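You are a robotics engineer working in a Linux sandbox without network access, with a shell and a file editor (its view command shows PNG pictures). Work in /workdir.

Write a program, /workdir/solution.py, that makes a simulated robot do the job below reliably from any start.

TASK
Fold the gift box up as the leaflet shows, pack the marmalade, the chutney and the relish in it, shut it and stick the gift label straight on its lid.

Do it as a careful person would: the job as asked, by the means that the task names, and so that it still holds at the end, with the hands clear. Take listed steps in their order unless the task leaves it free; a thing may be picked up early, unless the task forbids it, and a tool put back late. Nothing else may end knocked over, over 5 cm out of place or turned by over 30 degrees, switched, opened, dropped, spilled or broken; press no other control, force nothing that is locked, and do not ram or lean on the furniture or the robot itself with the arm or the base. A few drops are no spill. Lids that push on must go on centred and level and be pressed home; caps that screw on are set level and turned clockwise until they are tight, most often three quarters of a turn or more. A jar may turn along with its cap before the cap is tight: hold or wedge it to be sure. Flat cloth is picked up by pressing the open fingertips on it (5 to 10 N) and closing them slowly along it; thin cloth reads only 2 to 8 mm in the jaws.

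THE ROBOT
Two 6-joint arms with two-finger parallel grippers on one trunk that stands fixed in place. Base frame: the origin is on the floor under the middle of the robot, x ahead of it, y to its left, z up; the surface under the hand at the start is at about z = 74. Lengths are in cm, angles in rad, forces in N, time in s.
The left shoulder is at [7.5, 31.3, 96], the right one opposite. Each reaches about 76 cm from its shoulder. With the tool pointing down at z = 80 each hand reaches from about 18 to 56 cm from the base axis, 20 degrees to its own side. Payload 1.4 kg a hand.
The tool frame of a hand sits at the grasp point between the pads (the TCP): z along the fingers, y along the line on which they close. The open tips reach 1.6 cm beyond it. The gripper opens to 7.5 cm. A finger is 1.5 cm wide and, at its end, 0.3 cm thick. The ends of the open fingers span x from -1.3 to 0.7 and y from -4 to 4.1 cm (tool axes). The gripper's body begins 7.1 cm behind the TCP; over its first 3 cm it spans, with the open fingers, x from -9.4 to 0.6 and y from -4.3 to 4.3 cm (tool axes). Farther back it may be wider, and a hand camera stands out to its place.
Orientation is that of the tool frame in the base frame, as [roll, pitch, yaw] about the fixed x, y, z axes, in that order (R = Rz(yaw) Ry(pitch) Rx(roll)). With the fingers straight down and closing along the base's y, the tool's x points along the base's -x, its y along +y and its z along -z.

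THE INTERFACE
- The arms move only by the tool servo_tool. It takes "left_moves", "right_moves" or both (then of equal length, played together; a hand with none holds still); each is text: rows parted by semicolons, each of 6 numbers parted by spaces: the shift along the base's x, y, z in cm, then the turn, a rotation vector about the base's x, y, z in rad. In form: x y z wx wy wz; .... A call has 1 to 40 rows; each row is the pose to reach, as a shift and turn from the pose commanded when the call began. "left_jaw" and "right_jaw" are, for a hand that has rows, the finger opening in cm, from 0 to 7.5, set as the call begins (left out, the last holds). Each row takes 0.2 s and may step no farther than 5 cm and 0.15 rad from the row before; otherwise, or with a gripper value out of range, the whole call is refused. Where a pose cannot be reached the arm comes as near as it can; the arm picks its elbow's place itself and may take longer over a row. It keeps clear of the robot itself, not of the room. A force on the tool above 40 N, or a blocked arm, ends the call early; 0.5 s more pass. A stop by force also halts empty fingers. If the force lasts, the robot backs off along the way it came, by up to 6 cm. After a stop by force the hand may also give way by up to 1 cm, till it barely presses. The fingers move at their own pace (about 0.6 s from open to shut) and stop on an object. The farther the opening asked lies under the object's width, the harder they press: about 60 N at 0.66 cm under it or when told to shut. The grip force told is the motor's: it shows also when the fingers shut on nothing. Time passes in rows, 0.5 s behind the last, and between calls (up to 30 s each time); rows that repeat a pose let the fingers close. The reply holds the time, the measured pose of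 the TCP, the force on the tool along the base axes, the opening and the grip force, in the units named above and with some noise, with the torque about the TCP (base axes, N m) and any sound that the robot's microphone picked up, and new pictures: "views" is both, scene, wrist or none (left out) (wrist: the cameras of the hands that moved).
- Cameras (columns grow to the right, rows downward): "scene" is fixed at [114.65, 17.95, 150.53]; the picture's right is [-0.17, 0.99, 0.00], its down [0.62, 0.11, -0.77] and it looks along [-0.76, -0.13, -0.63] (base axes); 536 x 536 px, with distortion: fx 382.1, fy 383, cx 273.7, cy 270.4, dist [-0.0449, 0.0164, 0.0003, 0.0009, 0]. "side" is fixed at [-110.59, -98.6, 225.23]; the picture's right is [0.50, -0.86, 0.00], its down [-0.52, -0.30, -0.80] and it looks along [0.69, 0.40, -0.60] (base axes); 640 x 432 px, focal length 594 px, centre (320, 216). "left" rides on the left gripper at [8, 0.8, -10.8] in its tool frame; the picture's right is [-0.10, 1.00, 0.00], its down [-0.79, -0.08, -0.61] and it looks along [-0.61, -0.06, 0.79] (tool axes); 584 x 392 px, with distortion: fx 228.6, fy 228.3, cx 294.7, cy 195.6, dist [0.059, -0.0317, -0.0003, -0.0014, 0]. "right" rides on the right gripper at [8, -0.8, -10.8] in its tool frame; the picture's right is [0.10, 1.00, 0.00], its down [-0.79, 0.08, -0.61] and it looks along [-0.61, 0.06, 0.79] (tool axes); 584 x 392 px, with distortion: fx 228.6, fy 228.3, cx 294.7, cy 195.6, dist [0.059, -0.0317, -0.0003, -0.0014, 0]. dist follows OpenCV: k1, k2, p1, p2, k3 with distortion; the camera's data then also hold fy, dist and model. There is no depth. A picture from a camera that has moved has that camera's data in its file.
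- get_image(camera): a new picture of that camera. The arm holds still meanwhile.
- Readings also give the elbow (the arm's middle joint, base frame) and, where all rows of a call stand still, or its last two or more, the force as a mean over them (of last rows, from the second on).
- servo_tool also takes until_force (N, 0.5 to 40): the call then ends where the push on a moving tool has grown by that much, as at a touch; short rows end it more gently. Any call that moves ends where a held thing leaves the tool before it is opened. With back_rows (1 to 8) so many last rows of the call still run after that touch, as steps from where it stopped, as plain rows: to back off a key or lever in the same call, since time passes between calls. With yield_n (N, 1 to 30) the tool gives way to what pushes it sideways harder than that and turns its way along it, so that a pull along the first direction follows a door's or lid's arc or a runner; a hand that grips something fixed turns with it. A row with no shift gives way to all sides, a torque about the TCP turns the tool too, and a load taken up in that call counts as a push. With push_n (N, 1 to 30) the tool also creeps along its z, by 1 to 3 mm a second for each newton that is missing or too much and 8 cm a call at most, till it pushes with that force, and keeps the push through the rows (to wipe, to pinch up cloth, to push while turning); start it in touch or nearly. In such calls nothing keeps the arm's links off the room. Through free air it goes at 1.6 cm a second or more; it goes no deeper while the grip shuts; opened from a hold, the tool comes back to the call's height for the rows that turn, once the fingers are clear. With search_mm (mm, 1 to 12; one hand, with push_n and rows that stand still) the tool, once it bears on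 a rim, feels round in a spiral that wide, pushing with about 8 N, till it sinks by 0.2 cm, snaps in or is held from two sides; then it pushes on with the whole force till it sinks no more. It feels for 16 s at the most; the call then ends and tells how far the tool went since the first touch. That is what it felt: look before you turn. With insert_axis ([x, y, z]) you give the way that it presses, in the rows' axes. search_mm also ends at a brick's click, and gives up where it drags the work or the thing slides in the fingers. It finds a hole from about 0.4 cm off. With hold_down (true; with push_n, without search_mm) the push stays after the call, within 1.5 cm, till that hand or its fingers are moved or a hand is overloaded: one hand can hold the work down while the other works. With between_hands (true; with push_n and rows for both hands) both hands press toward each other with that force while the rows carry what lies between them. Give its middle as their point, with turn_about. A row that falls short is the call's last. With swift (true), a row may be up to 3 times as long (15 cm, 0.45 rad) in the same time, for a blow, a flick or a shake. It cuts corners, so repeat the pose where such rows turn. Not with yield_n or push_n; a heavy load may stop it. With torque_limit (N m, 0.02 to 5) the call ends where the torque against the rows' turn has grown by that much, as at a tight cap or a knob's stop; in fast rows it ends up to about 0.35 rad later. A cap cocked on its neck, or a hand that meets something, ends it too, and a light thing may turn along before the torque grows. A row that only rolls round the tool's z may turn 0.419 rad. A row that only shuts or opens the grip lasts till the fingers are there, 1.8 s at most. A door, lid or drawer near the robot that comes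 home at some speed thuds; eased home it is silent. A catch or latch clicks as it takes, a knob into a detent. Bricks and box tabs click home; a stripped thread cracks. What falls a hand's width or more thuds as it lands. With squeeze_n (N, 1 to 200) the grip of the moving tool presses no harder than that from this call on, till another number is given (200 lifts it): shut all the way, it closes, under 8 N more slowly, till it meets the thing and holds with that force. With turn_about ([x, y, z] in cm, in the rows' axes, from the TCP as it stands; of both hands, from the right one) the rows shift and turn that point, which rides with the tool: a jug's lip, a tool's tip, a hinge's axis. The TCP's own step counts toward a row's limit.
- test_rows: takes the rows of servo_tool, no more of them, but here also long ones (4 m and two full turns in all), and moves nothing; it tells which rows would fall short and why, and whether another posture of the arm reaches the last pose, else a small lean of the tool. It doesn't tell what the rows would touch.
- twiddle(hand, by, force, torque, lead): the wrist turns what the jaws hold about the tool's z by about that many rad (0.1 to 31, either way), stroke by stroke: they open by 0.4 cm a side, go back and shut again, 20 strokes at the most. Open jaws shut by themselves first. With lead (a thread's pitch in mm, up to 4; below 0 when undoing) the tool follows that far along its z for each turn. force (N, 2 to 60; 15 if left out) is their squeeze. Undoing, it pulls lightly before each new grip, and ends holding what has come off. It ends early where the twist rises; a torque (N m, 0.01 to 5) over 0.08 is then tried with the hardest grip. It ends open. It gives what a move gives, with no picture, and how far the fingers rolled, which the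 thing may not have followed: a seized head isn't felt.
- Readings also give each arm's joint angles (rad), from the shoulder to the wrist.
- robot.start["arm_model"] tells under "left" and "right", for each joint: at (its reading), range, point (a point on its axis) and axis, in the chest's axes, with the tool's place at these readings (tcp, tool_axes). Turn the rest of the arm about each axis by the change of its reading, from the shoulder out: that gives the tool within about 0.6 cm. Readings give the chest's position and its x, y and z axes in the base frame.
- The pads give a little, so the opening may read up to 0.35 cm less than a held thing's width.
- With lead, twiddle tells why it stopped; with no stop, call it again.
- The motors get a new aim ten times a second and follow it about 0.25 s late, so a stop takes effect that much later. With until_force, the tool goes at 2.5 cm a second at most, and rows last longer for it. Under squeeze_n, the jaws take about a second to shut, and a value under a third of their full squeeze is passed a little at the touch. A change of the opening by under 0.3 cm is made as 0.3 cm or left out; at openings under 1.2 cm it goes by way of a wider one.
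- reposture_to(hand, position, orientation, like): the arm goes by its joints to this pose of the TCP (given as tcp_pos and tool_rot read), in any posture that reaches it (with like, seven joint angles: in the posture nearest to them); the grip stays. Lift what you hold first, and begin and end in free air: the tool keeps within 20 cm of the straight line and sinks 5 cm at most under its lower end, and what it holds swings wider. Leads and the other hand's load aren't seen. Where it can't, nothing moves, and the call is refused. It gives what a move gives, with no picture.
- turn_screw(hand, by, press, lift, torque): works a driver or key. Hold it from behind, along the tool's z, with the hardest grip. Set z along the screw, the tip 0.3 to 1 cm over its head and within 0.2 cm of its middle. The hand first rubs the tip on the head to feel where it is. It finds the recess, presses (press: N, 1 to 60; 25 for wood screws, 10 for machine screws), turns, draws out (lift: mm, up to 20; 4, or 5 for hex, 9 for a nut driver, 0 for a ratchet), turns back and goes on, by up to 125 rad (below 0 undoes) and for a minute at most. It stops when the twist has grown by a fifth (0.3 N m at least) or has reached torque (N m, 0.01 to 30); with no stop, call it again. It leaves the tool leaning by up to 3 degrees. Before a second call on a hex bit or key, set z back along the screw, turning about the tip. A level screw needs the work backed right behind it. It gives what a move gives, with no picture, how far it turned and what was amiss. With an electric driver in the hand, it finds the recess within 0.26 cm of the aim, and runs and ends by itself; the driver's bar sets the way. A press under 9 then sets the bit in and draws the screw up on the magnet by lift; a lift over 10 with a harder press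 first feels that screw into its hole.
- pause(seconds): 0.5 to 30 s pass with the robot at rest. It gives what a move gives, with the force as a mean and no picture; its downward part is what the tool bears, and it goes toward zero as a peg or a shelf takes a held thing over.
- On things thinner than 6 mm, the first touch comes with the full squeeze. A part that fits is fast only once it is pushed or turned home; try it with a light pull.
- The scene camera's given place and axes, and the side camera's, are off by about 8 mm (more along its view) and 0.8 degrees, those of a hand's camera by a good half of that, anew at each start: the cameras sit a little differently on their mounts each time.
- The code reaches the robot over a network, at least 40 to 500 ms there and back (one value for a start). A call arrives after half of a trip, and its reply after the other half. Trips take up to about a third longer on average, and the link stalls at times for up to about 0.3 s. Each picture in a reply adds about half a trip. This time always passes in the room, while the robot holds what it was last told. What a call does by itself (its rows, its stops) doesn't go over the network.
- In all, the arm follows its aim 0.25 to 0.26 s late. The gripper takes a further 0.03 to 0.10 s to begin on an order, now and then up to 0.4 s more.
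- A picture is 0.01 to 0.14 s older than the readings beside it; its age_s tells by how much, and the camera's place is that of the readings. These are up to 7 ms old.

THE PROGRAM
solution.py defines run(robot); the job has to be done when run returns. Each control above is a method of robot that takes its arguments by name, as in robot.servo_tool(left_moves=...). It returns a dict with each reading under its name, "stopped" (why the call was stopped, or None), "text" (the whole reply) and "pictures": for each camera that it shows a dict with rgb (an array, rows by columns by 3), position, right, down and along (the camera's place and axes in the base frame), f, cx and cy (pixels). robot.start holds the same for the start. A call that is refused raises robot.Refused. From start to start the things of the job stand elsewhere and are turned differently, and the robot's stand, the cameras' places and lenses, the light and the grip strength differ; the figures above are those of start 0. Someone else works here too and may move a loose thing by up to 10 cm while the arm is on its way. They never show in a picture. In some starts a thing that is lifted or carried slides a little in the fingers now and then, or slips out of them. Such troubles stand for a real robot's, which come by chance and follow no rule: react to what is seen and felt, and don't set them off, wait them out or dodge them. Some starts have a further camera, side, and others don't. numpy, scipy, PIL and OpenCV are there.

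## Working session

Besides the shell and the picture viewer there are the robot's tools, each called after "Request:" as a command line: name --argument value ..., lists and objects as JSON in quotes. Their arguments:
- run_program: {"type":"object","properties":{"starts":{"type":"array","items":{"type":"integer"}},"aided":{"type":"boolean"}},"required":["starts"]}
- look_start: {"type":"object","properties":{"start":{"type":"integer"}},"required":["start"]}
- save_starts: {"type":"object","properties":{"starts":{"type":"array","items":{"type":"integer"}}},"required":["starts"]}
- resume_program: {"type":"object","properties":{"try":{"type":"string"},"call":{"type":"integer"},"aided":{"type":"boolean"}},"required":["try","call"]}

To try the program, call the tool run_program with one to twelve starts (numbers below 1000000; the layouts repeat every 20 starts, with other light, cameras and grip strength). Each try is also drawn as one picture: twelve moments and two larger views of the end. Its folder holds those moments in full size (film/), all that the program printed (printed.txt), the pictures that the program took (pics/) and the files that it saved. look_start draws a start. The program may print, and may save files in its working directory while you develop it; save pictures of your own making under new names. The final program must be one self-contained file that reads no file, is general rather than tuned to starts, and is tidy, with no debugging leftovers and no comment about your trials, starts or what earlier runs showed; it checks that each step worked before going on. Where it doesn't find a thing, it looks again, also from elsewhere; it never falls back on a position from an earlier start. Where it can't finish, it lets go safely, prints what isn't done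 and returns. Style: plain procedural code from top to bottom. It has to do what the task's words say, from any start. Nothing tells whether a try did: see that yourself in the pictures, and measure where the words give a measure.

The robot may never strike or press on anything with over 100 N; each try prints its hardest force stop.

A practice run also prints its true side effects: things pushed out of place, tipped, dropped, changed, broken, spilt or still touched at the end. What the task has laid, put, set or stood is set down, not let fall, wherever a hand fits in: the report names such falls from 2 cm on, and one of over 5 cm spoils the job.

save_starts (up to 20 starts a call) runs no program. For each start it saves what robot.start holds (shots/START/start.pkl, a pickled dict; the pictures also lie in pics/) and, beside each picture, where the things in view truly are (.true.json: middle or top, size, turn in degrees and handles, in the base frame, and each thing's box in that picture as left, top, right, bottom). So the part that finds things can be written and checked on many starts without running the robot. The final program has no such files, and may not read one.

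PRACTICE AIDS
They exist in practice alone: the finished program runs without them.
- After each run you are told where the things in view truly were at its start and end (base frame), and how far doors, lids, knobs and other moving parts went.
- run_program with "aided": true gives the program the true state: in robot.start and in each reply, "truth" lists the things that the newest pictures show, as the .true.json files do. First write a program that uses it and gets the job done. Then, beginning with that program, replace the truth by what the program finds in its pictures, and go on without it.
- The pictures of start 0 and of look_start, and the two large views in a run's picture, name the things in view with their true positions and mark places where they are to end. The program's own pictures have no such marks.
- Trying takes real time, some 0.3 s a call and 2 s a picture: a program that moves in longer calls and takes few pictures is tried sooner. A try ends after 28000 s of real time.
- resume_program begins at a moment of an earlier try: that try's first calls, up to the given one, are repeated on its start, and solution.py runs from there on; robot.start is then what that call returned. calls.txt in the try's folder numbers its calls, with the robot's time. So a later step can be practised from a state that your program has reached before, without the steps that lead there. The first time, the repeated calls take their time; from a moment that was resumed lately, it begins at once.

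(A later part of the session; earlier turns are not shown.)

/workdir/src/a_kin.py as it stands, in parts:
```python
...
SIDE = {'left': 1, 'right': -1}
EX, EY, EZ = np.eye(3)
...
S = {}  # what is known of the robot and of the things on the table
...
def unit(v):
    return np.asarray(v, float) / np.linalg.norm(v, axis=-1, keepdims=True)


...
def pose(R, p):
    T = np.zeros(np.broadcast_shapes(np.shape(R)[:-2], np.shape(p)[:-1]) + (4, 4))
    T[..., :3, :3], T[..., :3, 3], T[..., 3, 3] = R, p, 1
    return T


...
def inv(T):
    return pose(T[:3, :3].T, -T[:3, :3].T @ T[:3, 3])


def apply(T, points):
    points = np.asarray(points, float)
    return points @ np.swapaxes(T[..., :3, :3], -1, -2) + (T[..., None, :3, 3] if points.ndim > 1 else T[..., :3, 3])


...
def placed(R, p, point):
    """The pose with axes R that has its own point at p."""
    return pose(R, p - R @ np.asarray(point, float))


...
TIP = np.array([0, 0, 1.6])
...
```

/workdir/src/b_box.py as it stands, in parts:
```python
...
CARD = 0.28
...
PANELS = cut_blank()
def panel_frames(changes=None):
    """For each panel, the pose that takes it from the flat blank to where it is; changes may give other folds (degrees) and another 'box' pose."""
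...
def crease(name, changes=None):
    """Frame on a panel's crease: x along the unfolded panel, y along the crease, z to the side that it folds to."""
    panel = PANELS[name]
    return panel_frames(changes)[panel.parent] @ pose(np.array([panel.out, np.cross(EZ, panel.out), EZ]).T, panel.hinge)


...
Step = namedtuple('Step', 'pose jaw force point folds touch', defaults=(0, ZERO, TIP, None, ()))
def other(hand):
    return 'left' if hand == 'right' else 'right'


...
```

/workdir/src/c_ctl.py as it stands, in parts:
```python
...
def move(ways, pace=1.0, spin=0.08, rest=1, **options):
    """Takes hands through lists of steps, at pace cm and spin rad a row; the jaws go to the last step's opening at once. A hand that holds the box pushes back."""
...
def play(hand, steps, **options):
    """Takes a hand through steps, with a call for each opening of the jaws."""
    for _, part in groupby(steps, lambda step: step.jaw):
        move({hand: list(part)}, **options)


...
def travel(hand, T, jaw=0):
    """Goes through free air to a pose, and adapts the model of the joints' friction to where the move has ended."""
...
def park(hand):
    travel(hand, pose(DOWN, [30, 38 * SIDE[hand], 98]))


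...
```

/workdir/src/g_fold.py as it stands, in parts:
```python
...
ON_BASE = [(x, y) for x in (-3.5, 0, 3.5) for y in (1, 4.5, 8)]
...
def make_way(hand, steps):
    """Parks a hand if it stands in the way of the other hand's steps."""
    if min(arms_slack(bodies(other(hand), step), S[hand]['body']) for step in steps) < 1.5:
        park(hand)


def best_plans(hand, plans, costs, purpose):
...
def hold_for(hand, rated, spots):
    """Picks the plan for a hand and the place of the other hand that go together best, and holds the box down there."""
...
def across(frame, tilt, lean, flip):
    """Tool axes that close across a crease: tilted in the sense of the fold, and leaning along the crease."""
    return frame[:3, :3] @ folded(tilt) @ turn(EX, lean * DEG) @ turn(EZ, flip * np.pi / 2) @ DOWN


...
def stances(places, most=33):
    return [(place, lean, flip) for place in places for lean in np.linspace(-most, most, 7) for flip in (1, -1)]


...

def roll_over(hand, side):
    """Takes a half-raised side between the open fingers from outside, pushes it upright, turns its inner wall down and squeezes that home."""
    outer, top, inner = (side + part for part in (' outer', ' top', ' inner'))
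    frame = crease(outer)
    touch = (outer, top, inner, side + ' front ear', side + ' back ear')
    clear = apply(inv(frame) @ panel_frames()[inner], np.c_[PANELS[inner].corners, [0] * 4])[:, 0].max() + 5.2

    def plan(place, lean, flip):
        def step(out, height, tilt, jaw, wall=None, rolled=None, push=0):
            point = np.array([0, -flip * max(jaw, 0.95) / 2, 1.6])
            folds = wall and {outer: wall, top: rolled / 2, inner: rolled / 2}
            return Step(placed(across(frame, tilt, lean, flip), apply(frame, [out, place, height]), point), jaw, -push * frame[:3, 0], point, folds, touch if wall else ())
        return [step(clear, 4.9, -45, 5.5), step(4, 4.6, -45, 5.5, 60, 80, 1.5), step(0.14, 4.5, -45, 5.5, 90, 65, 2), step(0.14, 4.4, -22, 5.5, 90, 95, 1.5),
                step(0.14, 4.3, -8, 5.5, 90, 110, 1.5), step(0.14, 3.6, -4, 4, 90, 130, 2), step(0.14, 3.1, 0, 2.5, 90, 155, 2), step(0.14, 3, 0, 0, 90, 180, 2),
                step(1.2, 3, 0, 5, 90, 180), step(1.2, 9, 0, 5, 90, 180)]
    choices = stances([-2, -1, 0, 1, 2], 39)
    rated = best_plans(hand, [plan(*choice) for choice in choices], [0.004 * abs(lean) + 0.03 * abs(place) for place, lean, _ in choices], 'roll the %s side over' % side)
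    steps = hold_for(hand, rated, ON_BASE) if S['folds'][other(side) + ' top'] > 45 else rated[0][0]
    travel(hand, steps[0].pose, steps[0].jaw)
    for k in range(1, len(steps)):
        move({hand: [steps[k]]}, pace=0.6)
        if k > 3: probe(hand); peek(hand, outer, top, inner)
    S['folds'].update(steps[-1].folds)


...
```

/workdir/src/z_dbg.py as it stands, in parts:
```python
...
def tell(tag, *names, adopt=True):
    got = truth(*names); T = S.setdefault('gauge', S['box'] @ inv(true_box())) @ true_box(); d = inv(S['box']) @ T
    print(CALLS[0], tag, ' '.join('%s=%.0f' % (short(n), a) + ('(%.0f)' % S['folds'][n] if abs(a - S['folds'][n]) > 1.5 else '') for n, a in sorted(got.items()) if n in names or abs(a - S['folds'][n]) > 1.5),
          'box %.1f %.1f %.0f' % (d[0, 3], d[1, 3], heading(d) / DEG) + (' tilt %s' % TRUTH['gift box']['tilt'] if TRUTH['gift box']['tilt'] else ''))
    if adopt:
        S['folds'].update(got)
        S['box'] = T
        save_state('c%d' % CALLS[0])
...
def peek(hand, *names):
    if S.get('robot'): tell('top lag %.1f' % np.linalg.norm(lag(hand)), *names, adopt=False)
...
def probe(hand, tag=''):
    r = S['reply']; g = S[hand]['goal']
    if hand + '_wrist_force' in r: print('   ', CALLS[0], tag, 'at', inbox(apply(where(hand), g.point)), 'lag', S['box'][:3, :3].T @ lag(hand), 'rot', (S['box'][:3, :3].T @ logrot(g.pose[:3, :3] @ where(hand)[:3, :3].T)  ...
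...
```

Request:
resume_program --try "057_start9" --call 296 --aided true

```text
start 9: the program ran to its end; ended at 808 s after 46 calls; force stops 0; side effects: none; picture: runs/058_start9/film.png
truly, at the start (base frame, cm): gift box middle [35.3, 2.1, 74.1], turned -79.0 degrees; marmalade middle [43.5, 27.5, 76.7], turned 24.0 degrees; gift box inside top [35.7, 2.2, 74.3], turned -79.0 degrees; chutney middle [39.0, 34.4, 76.7], turned 33.0 degrees; relish middle [34.5, 41.2, 76.7], turned 42.0 degrees; gift label middle [41.8, -32.0, 81.5], turned -110.0 degrees; gift box front wall middle [26.6, 0.3, 74.1], turned to 0.0 degrees (shut 90.0, open 0.0); gift box right front ear middle [29.1, -11.4, 74.1], turned to -0.0 degrees (shut 90.0, open 0.0); gift box right outer wall middle [37.9, -10.8, 74.1], turned to -0.0 degrees (shut 90.0, open 0.0); gift box left front ear middle [24.3, 12.1, 74.1], turned to -0.0 degrees (shut 90.0, open 0.0); gift box right wall top middle [38.6, -14.3, 74.1], turned to 0.0 degrees (shut 90.0, open 0.0); gift box left inner wall middle [31.3, 21.9, 74.1], turned to 0.0 degrees (shut 90.0, open 0.0); gift box left outer wall middle [32.7, 14.9, 74.1], turned to -0.0 degrees (shut 90.0, open 0.0); gift box back wall middle [44.0, 3.8, 74.1], turned to -0.0 degrees (shut 90.0, open 0.0); gift box left wall top middle [32.0, 18.4, 74.1], turned to 0.0 degrees (shut 90.0, open 0.0); gift box right inner wall middle [39.3, -17.7, 74.1], turned to 0.0 degrees (shut 90.0, open 0.0)
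truly, at the end (base frame, cm): gift box middle [38.4, -2.2, 74.1], turned -83.0 degrees; marmalade middle [43.5, 27.5, 76.7], turned 24.0 degrees; gift box inside top [38.8, -2.2, 74.3], turned -83.0 degrees; chutney middle [39.0, 34.4, 76.7], turned 33.0 degrees; relish middle [34.5, 41.2, 76.7], turned 42.0 degrees; gift label middle [41.8, -32.0, 81.5], turned -110.0 degrees; gift box left front ear middle [33.2, 7.2, 77.8], turned to 80.4 degrees (shut 90.0, open 0.0); gift box left back ear middle [41.7, 8.3, 77.9], turned to 76.9 degrees (shut 90.0, open 0.0); gift box left inner wall middle [36.5, 14.6, 79.6], turned to 65.0 degrees (shut 90.0, open 0.0); gift box left outer wall middle [37.0, 10.6, 75.2], turned to 18.7 degrees (shut 90.0, open 0.0); gift box left lid wing middle [46.5, 9.9, 85.5], turned to 1.3 degrees (shut 90.0, open 0.0); gift box left wall top middle [36.6, 14.0, 76.4], turned to 1.0 degrees (shut 90.0, open 0.0); gift box front wall middle [32.0, -3.0, 77.3], turned to 74.6 degrees (shut 90.0, open 0.0); gift box back wall middle [45.2, -1.4, 77.2], turned to 69.3 degrees (shut 90.0, open 0.0); gift box lid middle [47.9, -1.1, 85.5], turned to 4.5 degrees (shut 90.0, open 0.0); gift box tuck flap middle [50.6, -0.8, 93.4], turned to -7.9 degrees (shut 90.0, open 0.0)
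truly, parts that move: gift box front wall turns from 90 (shut) to 0 (open) degrees: 0 at the start, 0 to 91.7 on the way, 74.6 at the end; gift box right front ear turns from 90 (shut) to 0 (open) degrees: -0 at the start, -0 to 102.7 on the way, 76.3 at the end; gift box right outer wall turns from 90 (shut) to 0 (open) degrees: -0 at the start, -0 to 0.1 on the way, 0 at the end; gift box left front ear turns from 90 (shut) to 0 (open) degrees: -0 at the start, -0 to 83.6 on the way, 80.4 at the end; gift box right wall top turns from 90 (shut) to 0 (open) degrees: 0 at the start, 0 to 0.4 on the way, 0.4 at the end; gift box left inner wall turns from 90 (shut) to 0 (open) degrees: 0 at the start, 0 to 119.2 on the way, 65 at the end; gift box left outer wall turns from 90 (shut) to 0 (open) degrees: -0 at the start, -0 to 36.7 on the way, 18.7 at the end; gift box back wall turns from 90 (shut) to 0 (open) degrees: -0 at the start, -0 to 89.6 on the way, 69.3 at the end
    297  at [ 0.25 -9.4   5.24] lag [-0.25 -0.35 -0.24] rot [-1.  0. -0.] F [ 1.  0. 14.] gap 2.26 0.1
    298  at [ 0.27 -9.45  5.22] lag [-0.28 -0.3  -0.21] rot [-1.  1. -0.] F [ 2.  0. 11.] gap 1.92 0.1
    299  at [ 0.08 -9.71  4.95] lag [-0.09 -0.04  0.06] rot [-0.  0. -0.] F [ 0.  1. 18.] gap 1.4 0.0
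300 more back=90(82) front=91 rbe=88(93) rfe=98(103) box 0.0 0.0 0
    307  at [0.3  8.64 5.08] lag [-0.3   1.32 -0.64] rot [3. 1. 1.] F [-2.  5.  1.] gap 5.48 0.0
311 top lag 1.5 lfe=84(80) lo=19(37) box 0.0 0.0 0
    312  at [0.33 8.27 4.35] lag [-0.33  1.69 -0.61] rot [4. 1. 1.] F [-2.  4.  1.] gap 3.96 0.1
316 top lag 1.8 lfe=84(80) lo=19(37) box 0.0 0.0 0
    317  at [0.42 8.24 3.86] lag [-0.42  1.72 -0.62] rot [4. 1. 1.] F [-2.  4.  2.] gap 2.46 0.1
321 top lag 1.9 lfe=84(80) lo=19(37) box 0.0 0.0 0
    322  at [0.15 8.32 3.47] lag [-0.15  1.64 -0.33] rot [3. 0. 1.] F [ 2. -4. -2.] gap 0.0 45.9
323 top lag 1.7 lfe=84(80) li=65(49) lo=19(37) lt=1 box 0.0 0.0 0
    324  at [0.86 9.24 4.19] lag [-0.86  1.78 -1.05] rot [4. 2. 0.] F [-1.  2.  3.] gap 4.96 0.1
328 top lag 2.2 lfe=83(80) lo=15(37) rbe=87(88) box 0.0 0.1 0
    329  at [ 0.12 11.16  8.99] lag [-0.12 -0.14  0.15] rot [-0.  0.  0.] F [ 0. -0. -4.] gap 4.98 0.0
333 top lag 0.2 lfe=82(80) li=65(49) lo=14(37) rbe=86(88) box -0.1 0.1 0
337 rolled lfe=82(80) li=65(90) lo=14(90) rbe=86(88) box -0.1 0.1 0
342 parked back=69(90) front=75(91) lfe=80(82) lo=19(14) lt=1(90) box 0.0 0.0 -0
```

```bash
cd /workdir
python3 - <<'E'
p='src/g_fold.py'; s=open(p).read()
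s=s[:s.index('def roll_over')]+'''def ear_hold(hand):
    """Steps that set a fingertip on the top edge of each ear of the hand's side and draw the two together, which pulls the front and back walls upright."""
    ears = (hand + ' front ear', hand + ' back ear')

    def plan(lean, flip, tilt):
        def step(part, force, height=0):
            folds = {name: S['folds'][name] + min(rate * part, 1) * (end - S['folds'][name]) for names, end, rate in [(('front', 'back'), 92, 1), (ears, 90, 2)] for name in names}
            frames = panel_frames(folds)
            a, b = (apply(frames[ear], [x * (10.96 - 0.3 * part), (13.5 + 0.5 * part) * SIDE[hand], CARD / 2]) for ear, x in zip(ears, (-1, 1)))
            x = unit(a - b)
            y = unit(np.cross(EZ, x))
            R = across(pose(np.array([x, y, np.cross(x, y)]).T, a), -tilt * part ** 2, lean, flip)
            return Step(placed(R, (a + b) / 2 + height * EZ, TIP), min(np.linalg.norm(a - b) - 0.3, 7.5), -force * EZ, TIP, folds, ears)
        return [step(0, 0, 2.5), step(0, 0), step(0, 9)] + [step(part, 8) for part in np.linspace(0, 1, 15)[1:]] + [step(1, 14)]
    choices = [(lean, flip, tilt) for lean in range(-30, 31, 10) for flip in (1, -1) for tilt in (0, 6, 12, 18)]
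    return best_plans(hand, [plan(*choice) for choice in choices], [0.01 * abs(lean) + 0.01 * tilt for lean, _, tilt in choices], 'hold the walls up')[0][0]


def roll_over(hand):
    """Takes the half-raised side between the open fingers from outside, pushes it upright, turns its inner wall down and squeezes that home."""
    outer, top, inner = (hand + part for part in (' outer', ' top', ' inner'))
    frame, holder = crease(outer), other(hand)
    touch = (outer, top, inner, hand + ' front ear', hand + ' back ear')
    clear = apply(inv(frame) @ panel_frames()[inner], np.c_[PANELS[inner].corners, [0] * 4])[:, 0].max() + 5.2

    def plan(place, lean, flip):
        def step(out, height, tilt, jaw, wall=0, rolled=0, push=0):
            point = np.array([0, -flip * max(jaw, 0.95) / 2, 1.6])
            folds = {outer: wall, top: rolled / 2, inner: rolled / 2, **dict.fromkeys(['front', 'back'] * (wall == 90), 90)} if wall else None
            return Step(placed(across(frame, tilt, lean, flip), apply(frame, [out, place, height]), point), jaw, -push * frame[:3, 0], point, folds, touch if wall else ())
        return [step(clear, 4.6, -45, 5.5), step(4, 4.5, -45, 5.5, 60, 80, 1.5), step(1.3, 4.5, -45, 5.5, 78, 70, 2), step(0.2, 4.5, -35, 5.5, 90, 80, 2), step(0.14, 4.4, -22, 5.5, 90, 95, 1.5),
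                step(0.14, 4.3, -8, 5.5, 90, 110, 1.5), step(0.14, 3.6, -4, 4, 90, 130, 2), step(0.14, 3.1, 0, 2.5, 90, 155, 2), step(0.14, 3, 0, 0, 90, 180, 2),
                step(1.2, 3, 0, 5, 90, 180), step(1.2, 9, 0, 5, 90, 180)]
    choices = stances([-2, -1, 0, 1, 2], 39)
    rated = best_plans(hand, [plan(*choice) for choice in choices], [0.004 * abs(lean) + 0.03 * abs(place) for place, lean, _ in choices], 'roll its side over')
    if S['folds'][holder + ' top'] > 45:
        steps, drawing = hold_for(hand, rated, ON_BASE), []
    else:
        steps, drawing = rated[0][0], ear_hold(holder)
        make_way(hand, drawing)
        travel(holder, drawing[0].pose, drawing[0].jaw)
        move({holder: drawing[1:3]}, pace=0.4)
    travel(hand, steps[0].pose, steps[0].jaw)
    move({hand: steps[1:3]}, pace=0.6); probe(hand); peek(hand, outer, inner)
    play(holder, drawing[3:], pace=0.4, squeeze_n=4); probe(holder); peek(hand, outer, inner)
    for k in range(3, len(steps)):
        move({hand: [steps[k]]}, pace=0.6)
        if k > 4: probe(hand); peek(hand, outer, top, inner)
    S['folds'].update(steps[-1].folds)

'''
open(p,'w').write(s)
E
cat > dev/f2.py <<'E'
def job():
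    S['folds']['back'] = 69
    roll_over('left'); tell('rolled', 'left outer', 'left top', 'left inner', 'front', 'back')
    park('right'); tell('parked', 'front', 'back', 'right front ear', 'right back ear')
E
time ./go dev/f2.py 055_start9/c276 off
```

```text
  roll its side over l 0.65 (0.0 11.9 6.6 z+6-5-5 x-7-4-4) (0.0 7.2 4.8 z+6-1-7 x-7-1-6) (0.0 9.5 3.1 z+6+0-7 x-7-0-6)
  hold the walls up r 1.59 (0.2 -10.4 6.4 z+0+2-9 x-0+9+2) (0.1 -9.5 5.9 z+1+2-9 x-0+9+2) (0.0 -9.5 5.1 z+2+2-9 x-0+9+2)
real	0m2.024s
user	0m2.147s
sys	0m0.180s
```

Request:
resume_program --try "055_start9" --call 276 --aided true

```text
start 9: the program ran to its end; ended at 800 s after 50 calls; force stops 0; side effects: none; picture: runs/059_start9/film.png
truly, at the start (base frame, cm): gift box middle [35.3, 2.1, 74.1], turned -79.0 degrees; marmalade middle [43.5, 27.5, 76.7], turned 24.0 degrees; gift box inside top [35.7, 2.2, 74.3], turned -79.0 degrees; chutney middle [39.0, 34.4, 76.7], turned 33.0 degrees; relish middle [34.5, 41.2, 76.7], turned 42.0 degrees; gift label middle [41.8, -32.0, 81.5], turned -110.0 degrees; gift box front wall middle [26.6, 0.3, 74.1], turned to 0.0 degrees (shut 90.0, open 0.0); gift box right front ear middle [29.1, -11.4, 74.1], turned to -0.0 degrees (shut 90.0, open 0.0); gift box right outer wall middle [37.9, -10.8, 74.1], turned to -0.0 degrees (shut 90.0, open 0.0); gift box left front ear middle [24.3, 12.1, 74.1], turned to -0.0 degrees (shut 90.0, open 0.0); gift box right wall top middle [38.6, -14.3, 74.1], turned to 0.0 degrees (shut 90.0, open 0.0); gift box left inner wall middle [31.3, 21.9, 74.1], turned to 0.0 degrees (shut 90.0, open 0.0); gift box left outer wall middle [32.7, 14.9, 74.1], turned to -0.0 degrees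 (shut 90.0, open 0.0); gift box back wall middle [44.0, 3.8, 74.1], turned to -0.0 degrees (shut 90.0, open 0.0); gift box left wall top middle [32.0, 18.4, 74.1], turned to 0.0 degrees (shut 90.0, open 0.0); gift box right inner wall middle [39.3, -17.7, 74.1], turned to 0.0 degrees (shut 90.0, open 0.0)
truly, at the end (base frame, cm): gift box middle [38.5, -2.8, 74.1], turned -84.0 degrees; marmalade middle [43.5, 27.5, 76.7], turned 24.0 degrees; gift box inside top [38.9, -2.7, 74.3], turned -84.0 degrees; chutney middle [39.0, 34.4, 76.7], turned 33.0 degrees; relish middle [34.5, 41.2, 76.7], turned 42.0 degrees; gift label middle [41.8, -32.0, 81.5], turned -110.0 degrees; gift box left inner wall middle [37.6, 6.2, 81.3], turned to 82.1 degrees (shut 90.0, open 0.0); gift box left wall top middle [37.2, 9.4, 80.6], turned to 22.2 degrees (shut 90.0, open 0.0); gift box left front ear middle [33.4, 6.6, 77.8], turned to 82.1 degrees (shut 90.0, open 0.0); gift box left outer wall middle [37.4, 8.2, 77.2], turned to 68.5 degrees (shut 90.0, open 0.0); gift box left back ear middle [41.9, 7.5, 77.9], turned to 80.3 degrees (shut 90.0, open 0.0); gift box left lid wing middle [46.7, 9.2, 85.5], turned to 1.3 degrees (shut 90.0, open 0.0); gift box front wall middle [32.0, -3.5, 77.3], turned to 74.6 degrees (shut 90.0, open 0.0); gift box back wall middle [45.3, -2.1, 77.2], turned to 69.4 degrees (shut 90.0, open 0.0); gift box lid middle [47.9, -1.8, 85.5], turned to 4.4 degrees (shut 90.0, open 0.0); gift box tuck flap middle [50.7, -1.5, 93.4], turned to -7.9 degrees (shut 90.0, open 0.0)
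truly, parts that move: gift box front wall turns from 90 (shut) to 0 (open) degrees: 0 at the start, 0 to 74.6 on the way, 74.6 at the end; gift box right front ear turns from 90 (shut) to 0 (open) degrees: -0 at the start, -0 to 77.5 on the way, 76.1 at the end; gift box right outer wall turns from 90 (shut) to 0 (open) degrees: -0 at the start, -0 to 3.4 on the way, 0.5 at the end; gift box left front ear turns from 90 (shut) to 0 (open) degrees: -0 at the start, -0 to 90.2 on the way, 82.1 at the end; gift box right wall top turns from 90 (shut) to 0 (open) degrees: 0 at the start, 0 to 0.4 on the way, 0.4 at the end; gift box left inner wall turns from 90 (shut) to 0 (open) degrees: 0 at the start, 0 to 140 on the way, 82.1 at the end; gift box left outer wall turns from 90 (shut) to 0 (open) degrees: -0 at the start, -0 to 90.6 on the way, 68.5 at the end; gift box back wall turns from 90 (shut) to 0 (open) degrees: -0 at the start, -0 to 69.4 on the way, 69.4 at the end
    285  at [ 0.44 10.58  5.49] lag [-0.44  0.54 -0.85] rot [2. 1. 0.] F [-2.  4.  2.] gap 5.52 0.4
286 top lag 1.1 lbe=88(78) lfe=89(80) li=68(49) lo=87(37) lt=3(0) rbe=74(77) rfe=72(76) box 0.0 0.1 -0
    300  at [ -0.02 -10.39   4.8 ] lag [0.02 0.9  0.19] rot [ 1. -1.  1.] F [-1. -5. 20.] gap 1.46 0.0
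301 top lag 1.1 lbe=89(78) lfe=90(80) li=67(49) lo=88(37) lt=3(0) rbe=74(77) box 0.0 0.1 -0
    304  at [ 0.51 10.05  5.11] lag [-0.51 -0.09 -0.67] rot [-0.  2. -0.] F [-4.  6.  3.] gap 5.54 1.4
305 top lag 0.8 lbe=90(78) lfe=90(80) li=104(49) lo=90(37) lt=10(0) box 0.0 0.1 -0
    306  at [ 0.64 10.07  4.64] lag [-0.64 -0.11 -0.9 ] rot [-0.  2. -1.] F [-2.  6.  5.] gap 3.8 2.2
307 top lag 1.1 lbe=90(78) lfe=90(80) li=122(49) lo=90(37) lt=11(0) rfe=77(76) box 0.0 0.1 -0
    308  at [ 0.66 10.03  4.5 ] lag [-0.66 -0.07 -1.26] rot [-0.  2. -1.] F [-4.  8.  7.] gap 2.36 4.1
309 top lag 1.4 lbe=90(78) lfe=90(80) li=140(49) lo=90(37) lt=12(0) rfe=77(76) box 0.0 0.0 -0
    310  at [0.77 9.77 4.55] lag [-0.77  0.19 -1.41] rot [ 0.  2. -1.] F [-2.  2.  5.] gap 1.04 43.1
311 top lag 1.6 lbe=90(78) lfe=90(80) li=128(49) lo=91(37) lt=46(0) rfe=78(76) box 0.0 0.0 -0
    312  at [ 0.53 10.33  3.62] lag [-0.53  0.69 -0.48] rot [ 2.  1. -0.] F [-1.  4.  1.] gap 5.0 0.5
313 top lag 1.0 lbe=89(78) lfe=89(80) li=109(49) lo=86(37) lt=28(0) rfe=78(76) box 0.0 0.0 -0
    314  at [-0.2  10.88  8.74] lag [0.2  0.14 0.4 ] rot [ 0. -1.  1.] F [ 0.  1. -3.] gap 5.0 0.1
315 top lag 0.5 lbe=89(78) lfe=89(80) li=84(49) lo=80(37) lt=22(0) ro=3(0) box 0.0 0.0 0 tilt 3
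319 rolled lbe=89(78) lfe=89(80) li=84(90) lo=79(90) lt=22(90) ro=3(0) box 0.0 0.0 0 tilt 3
326 parked back=69(90) front=75(90) lbe=80(89) lfe=82(89) li=82(84) lo=69(79) lid=4(6) rfe=76 box -0.0 -0.4 -1
```

```bash
cd /workdir && ls && wc -l src/*.py dev/*.py && cat go pv
```

```text
dev
geom_dump.py
go
mk
mk2
off
pics
pv
runs
shots
solution.py
src
start0
v
   145 src/a_kin.py
   232 src/b_box.py
   165 src/c_ctl.py
    49 src/d_cam.py
   307 src/g_fold.py
    93 src/z_dbg.py
    56 dev/base.py
    80 dev/cal.py
    23 dev/col.py
   141 dev/ctl.py
    69 dev/dbg.py
    17 dev/e1.py
    36 dev/e2.py
     7 dev/e3.py
    20 dev/e4.py
    20 dev/e5.py
    21 dev/e6.py
    27 dev/e7.py
    25 dev/e8.py
    14 dev/e9.py
     8 dev/f1.py
     4 dev/f2.py
    11 dev/f3.py
    16 dev/h.py
    87 dev/kin.py
    23 dev/m1.py
    15 dev/mont.py
    25 dev/o.py
     8 dev/old2new.py
    24 dev/pin.py
    10 dev/t1.py
    19 dev/t2.py
    28 dev/t3.py
    45 dev/t4.py
    22 dev/t5.py
    16 dev/t6.py
    18 dev/t7.py
    21 dev/t8.py
    49 dev/tools.py
    96 dev/vis.py
  2092 total
#!/bin/bash
# ./go dev/fX.py 040_start9/c68 [off]
cd /workdir; (cat src/[a-y]_*.py src/z_dbg.py dev/h.py $1; echo "FROM = '$2'"; echo "def run(robot): resume(robot, job)") > solution.py; python3 -c "import solution"
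if [ -n "$3" ]; then python3 -c "
import solution as s
s.offline('$2'); s.save_state=lambda n:0
try: s.job()
except s.Trouble as e: print('TROUBLE',e)"; fi
#!/usr/bin/env python3
# ./pv run [last n] [scale] [crop l t r b] : montage of the last pictures of a run
import sys,glob; sys.path.insert(0,'/workdir/dev'); from mont import mont
a=sys.argv; fs=sorted(glob.glob('/workdir/runs/%s*/pics/*scene.png'%a[1]))
sel=eval('fs[%s]'%a[2]) if ':' in a[2] else [fs[int(k)] for k in a[2].split(',')]
mont(sel,'/workdir/v/a.png',3,float(a[3]) if len(a)>3 else 1.6,tuple(map(int,a[4:8])) if len(a)>4 else (120,130,420,400))
```

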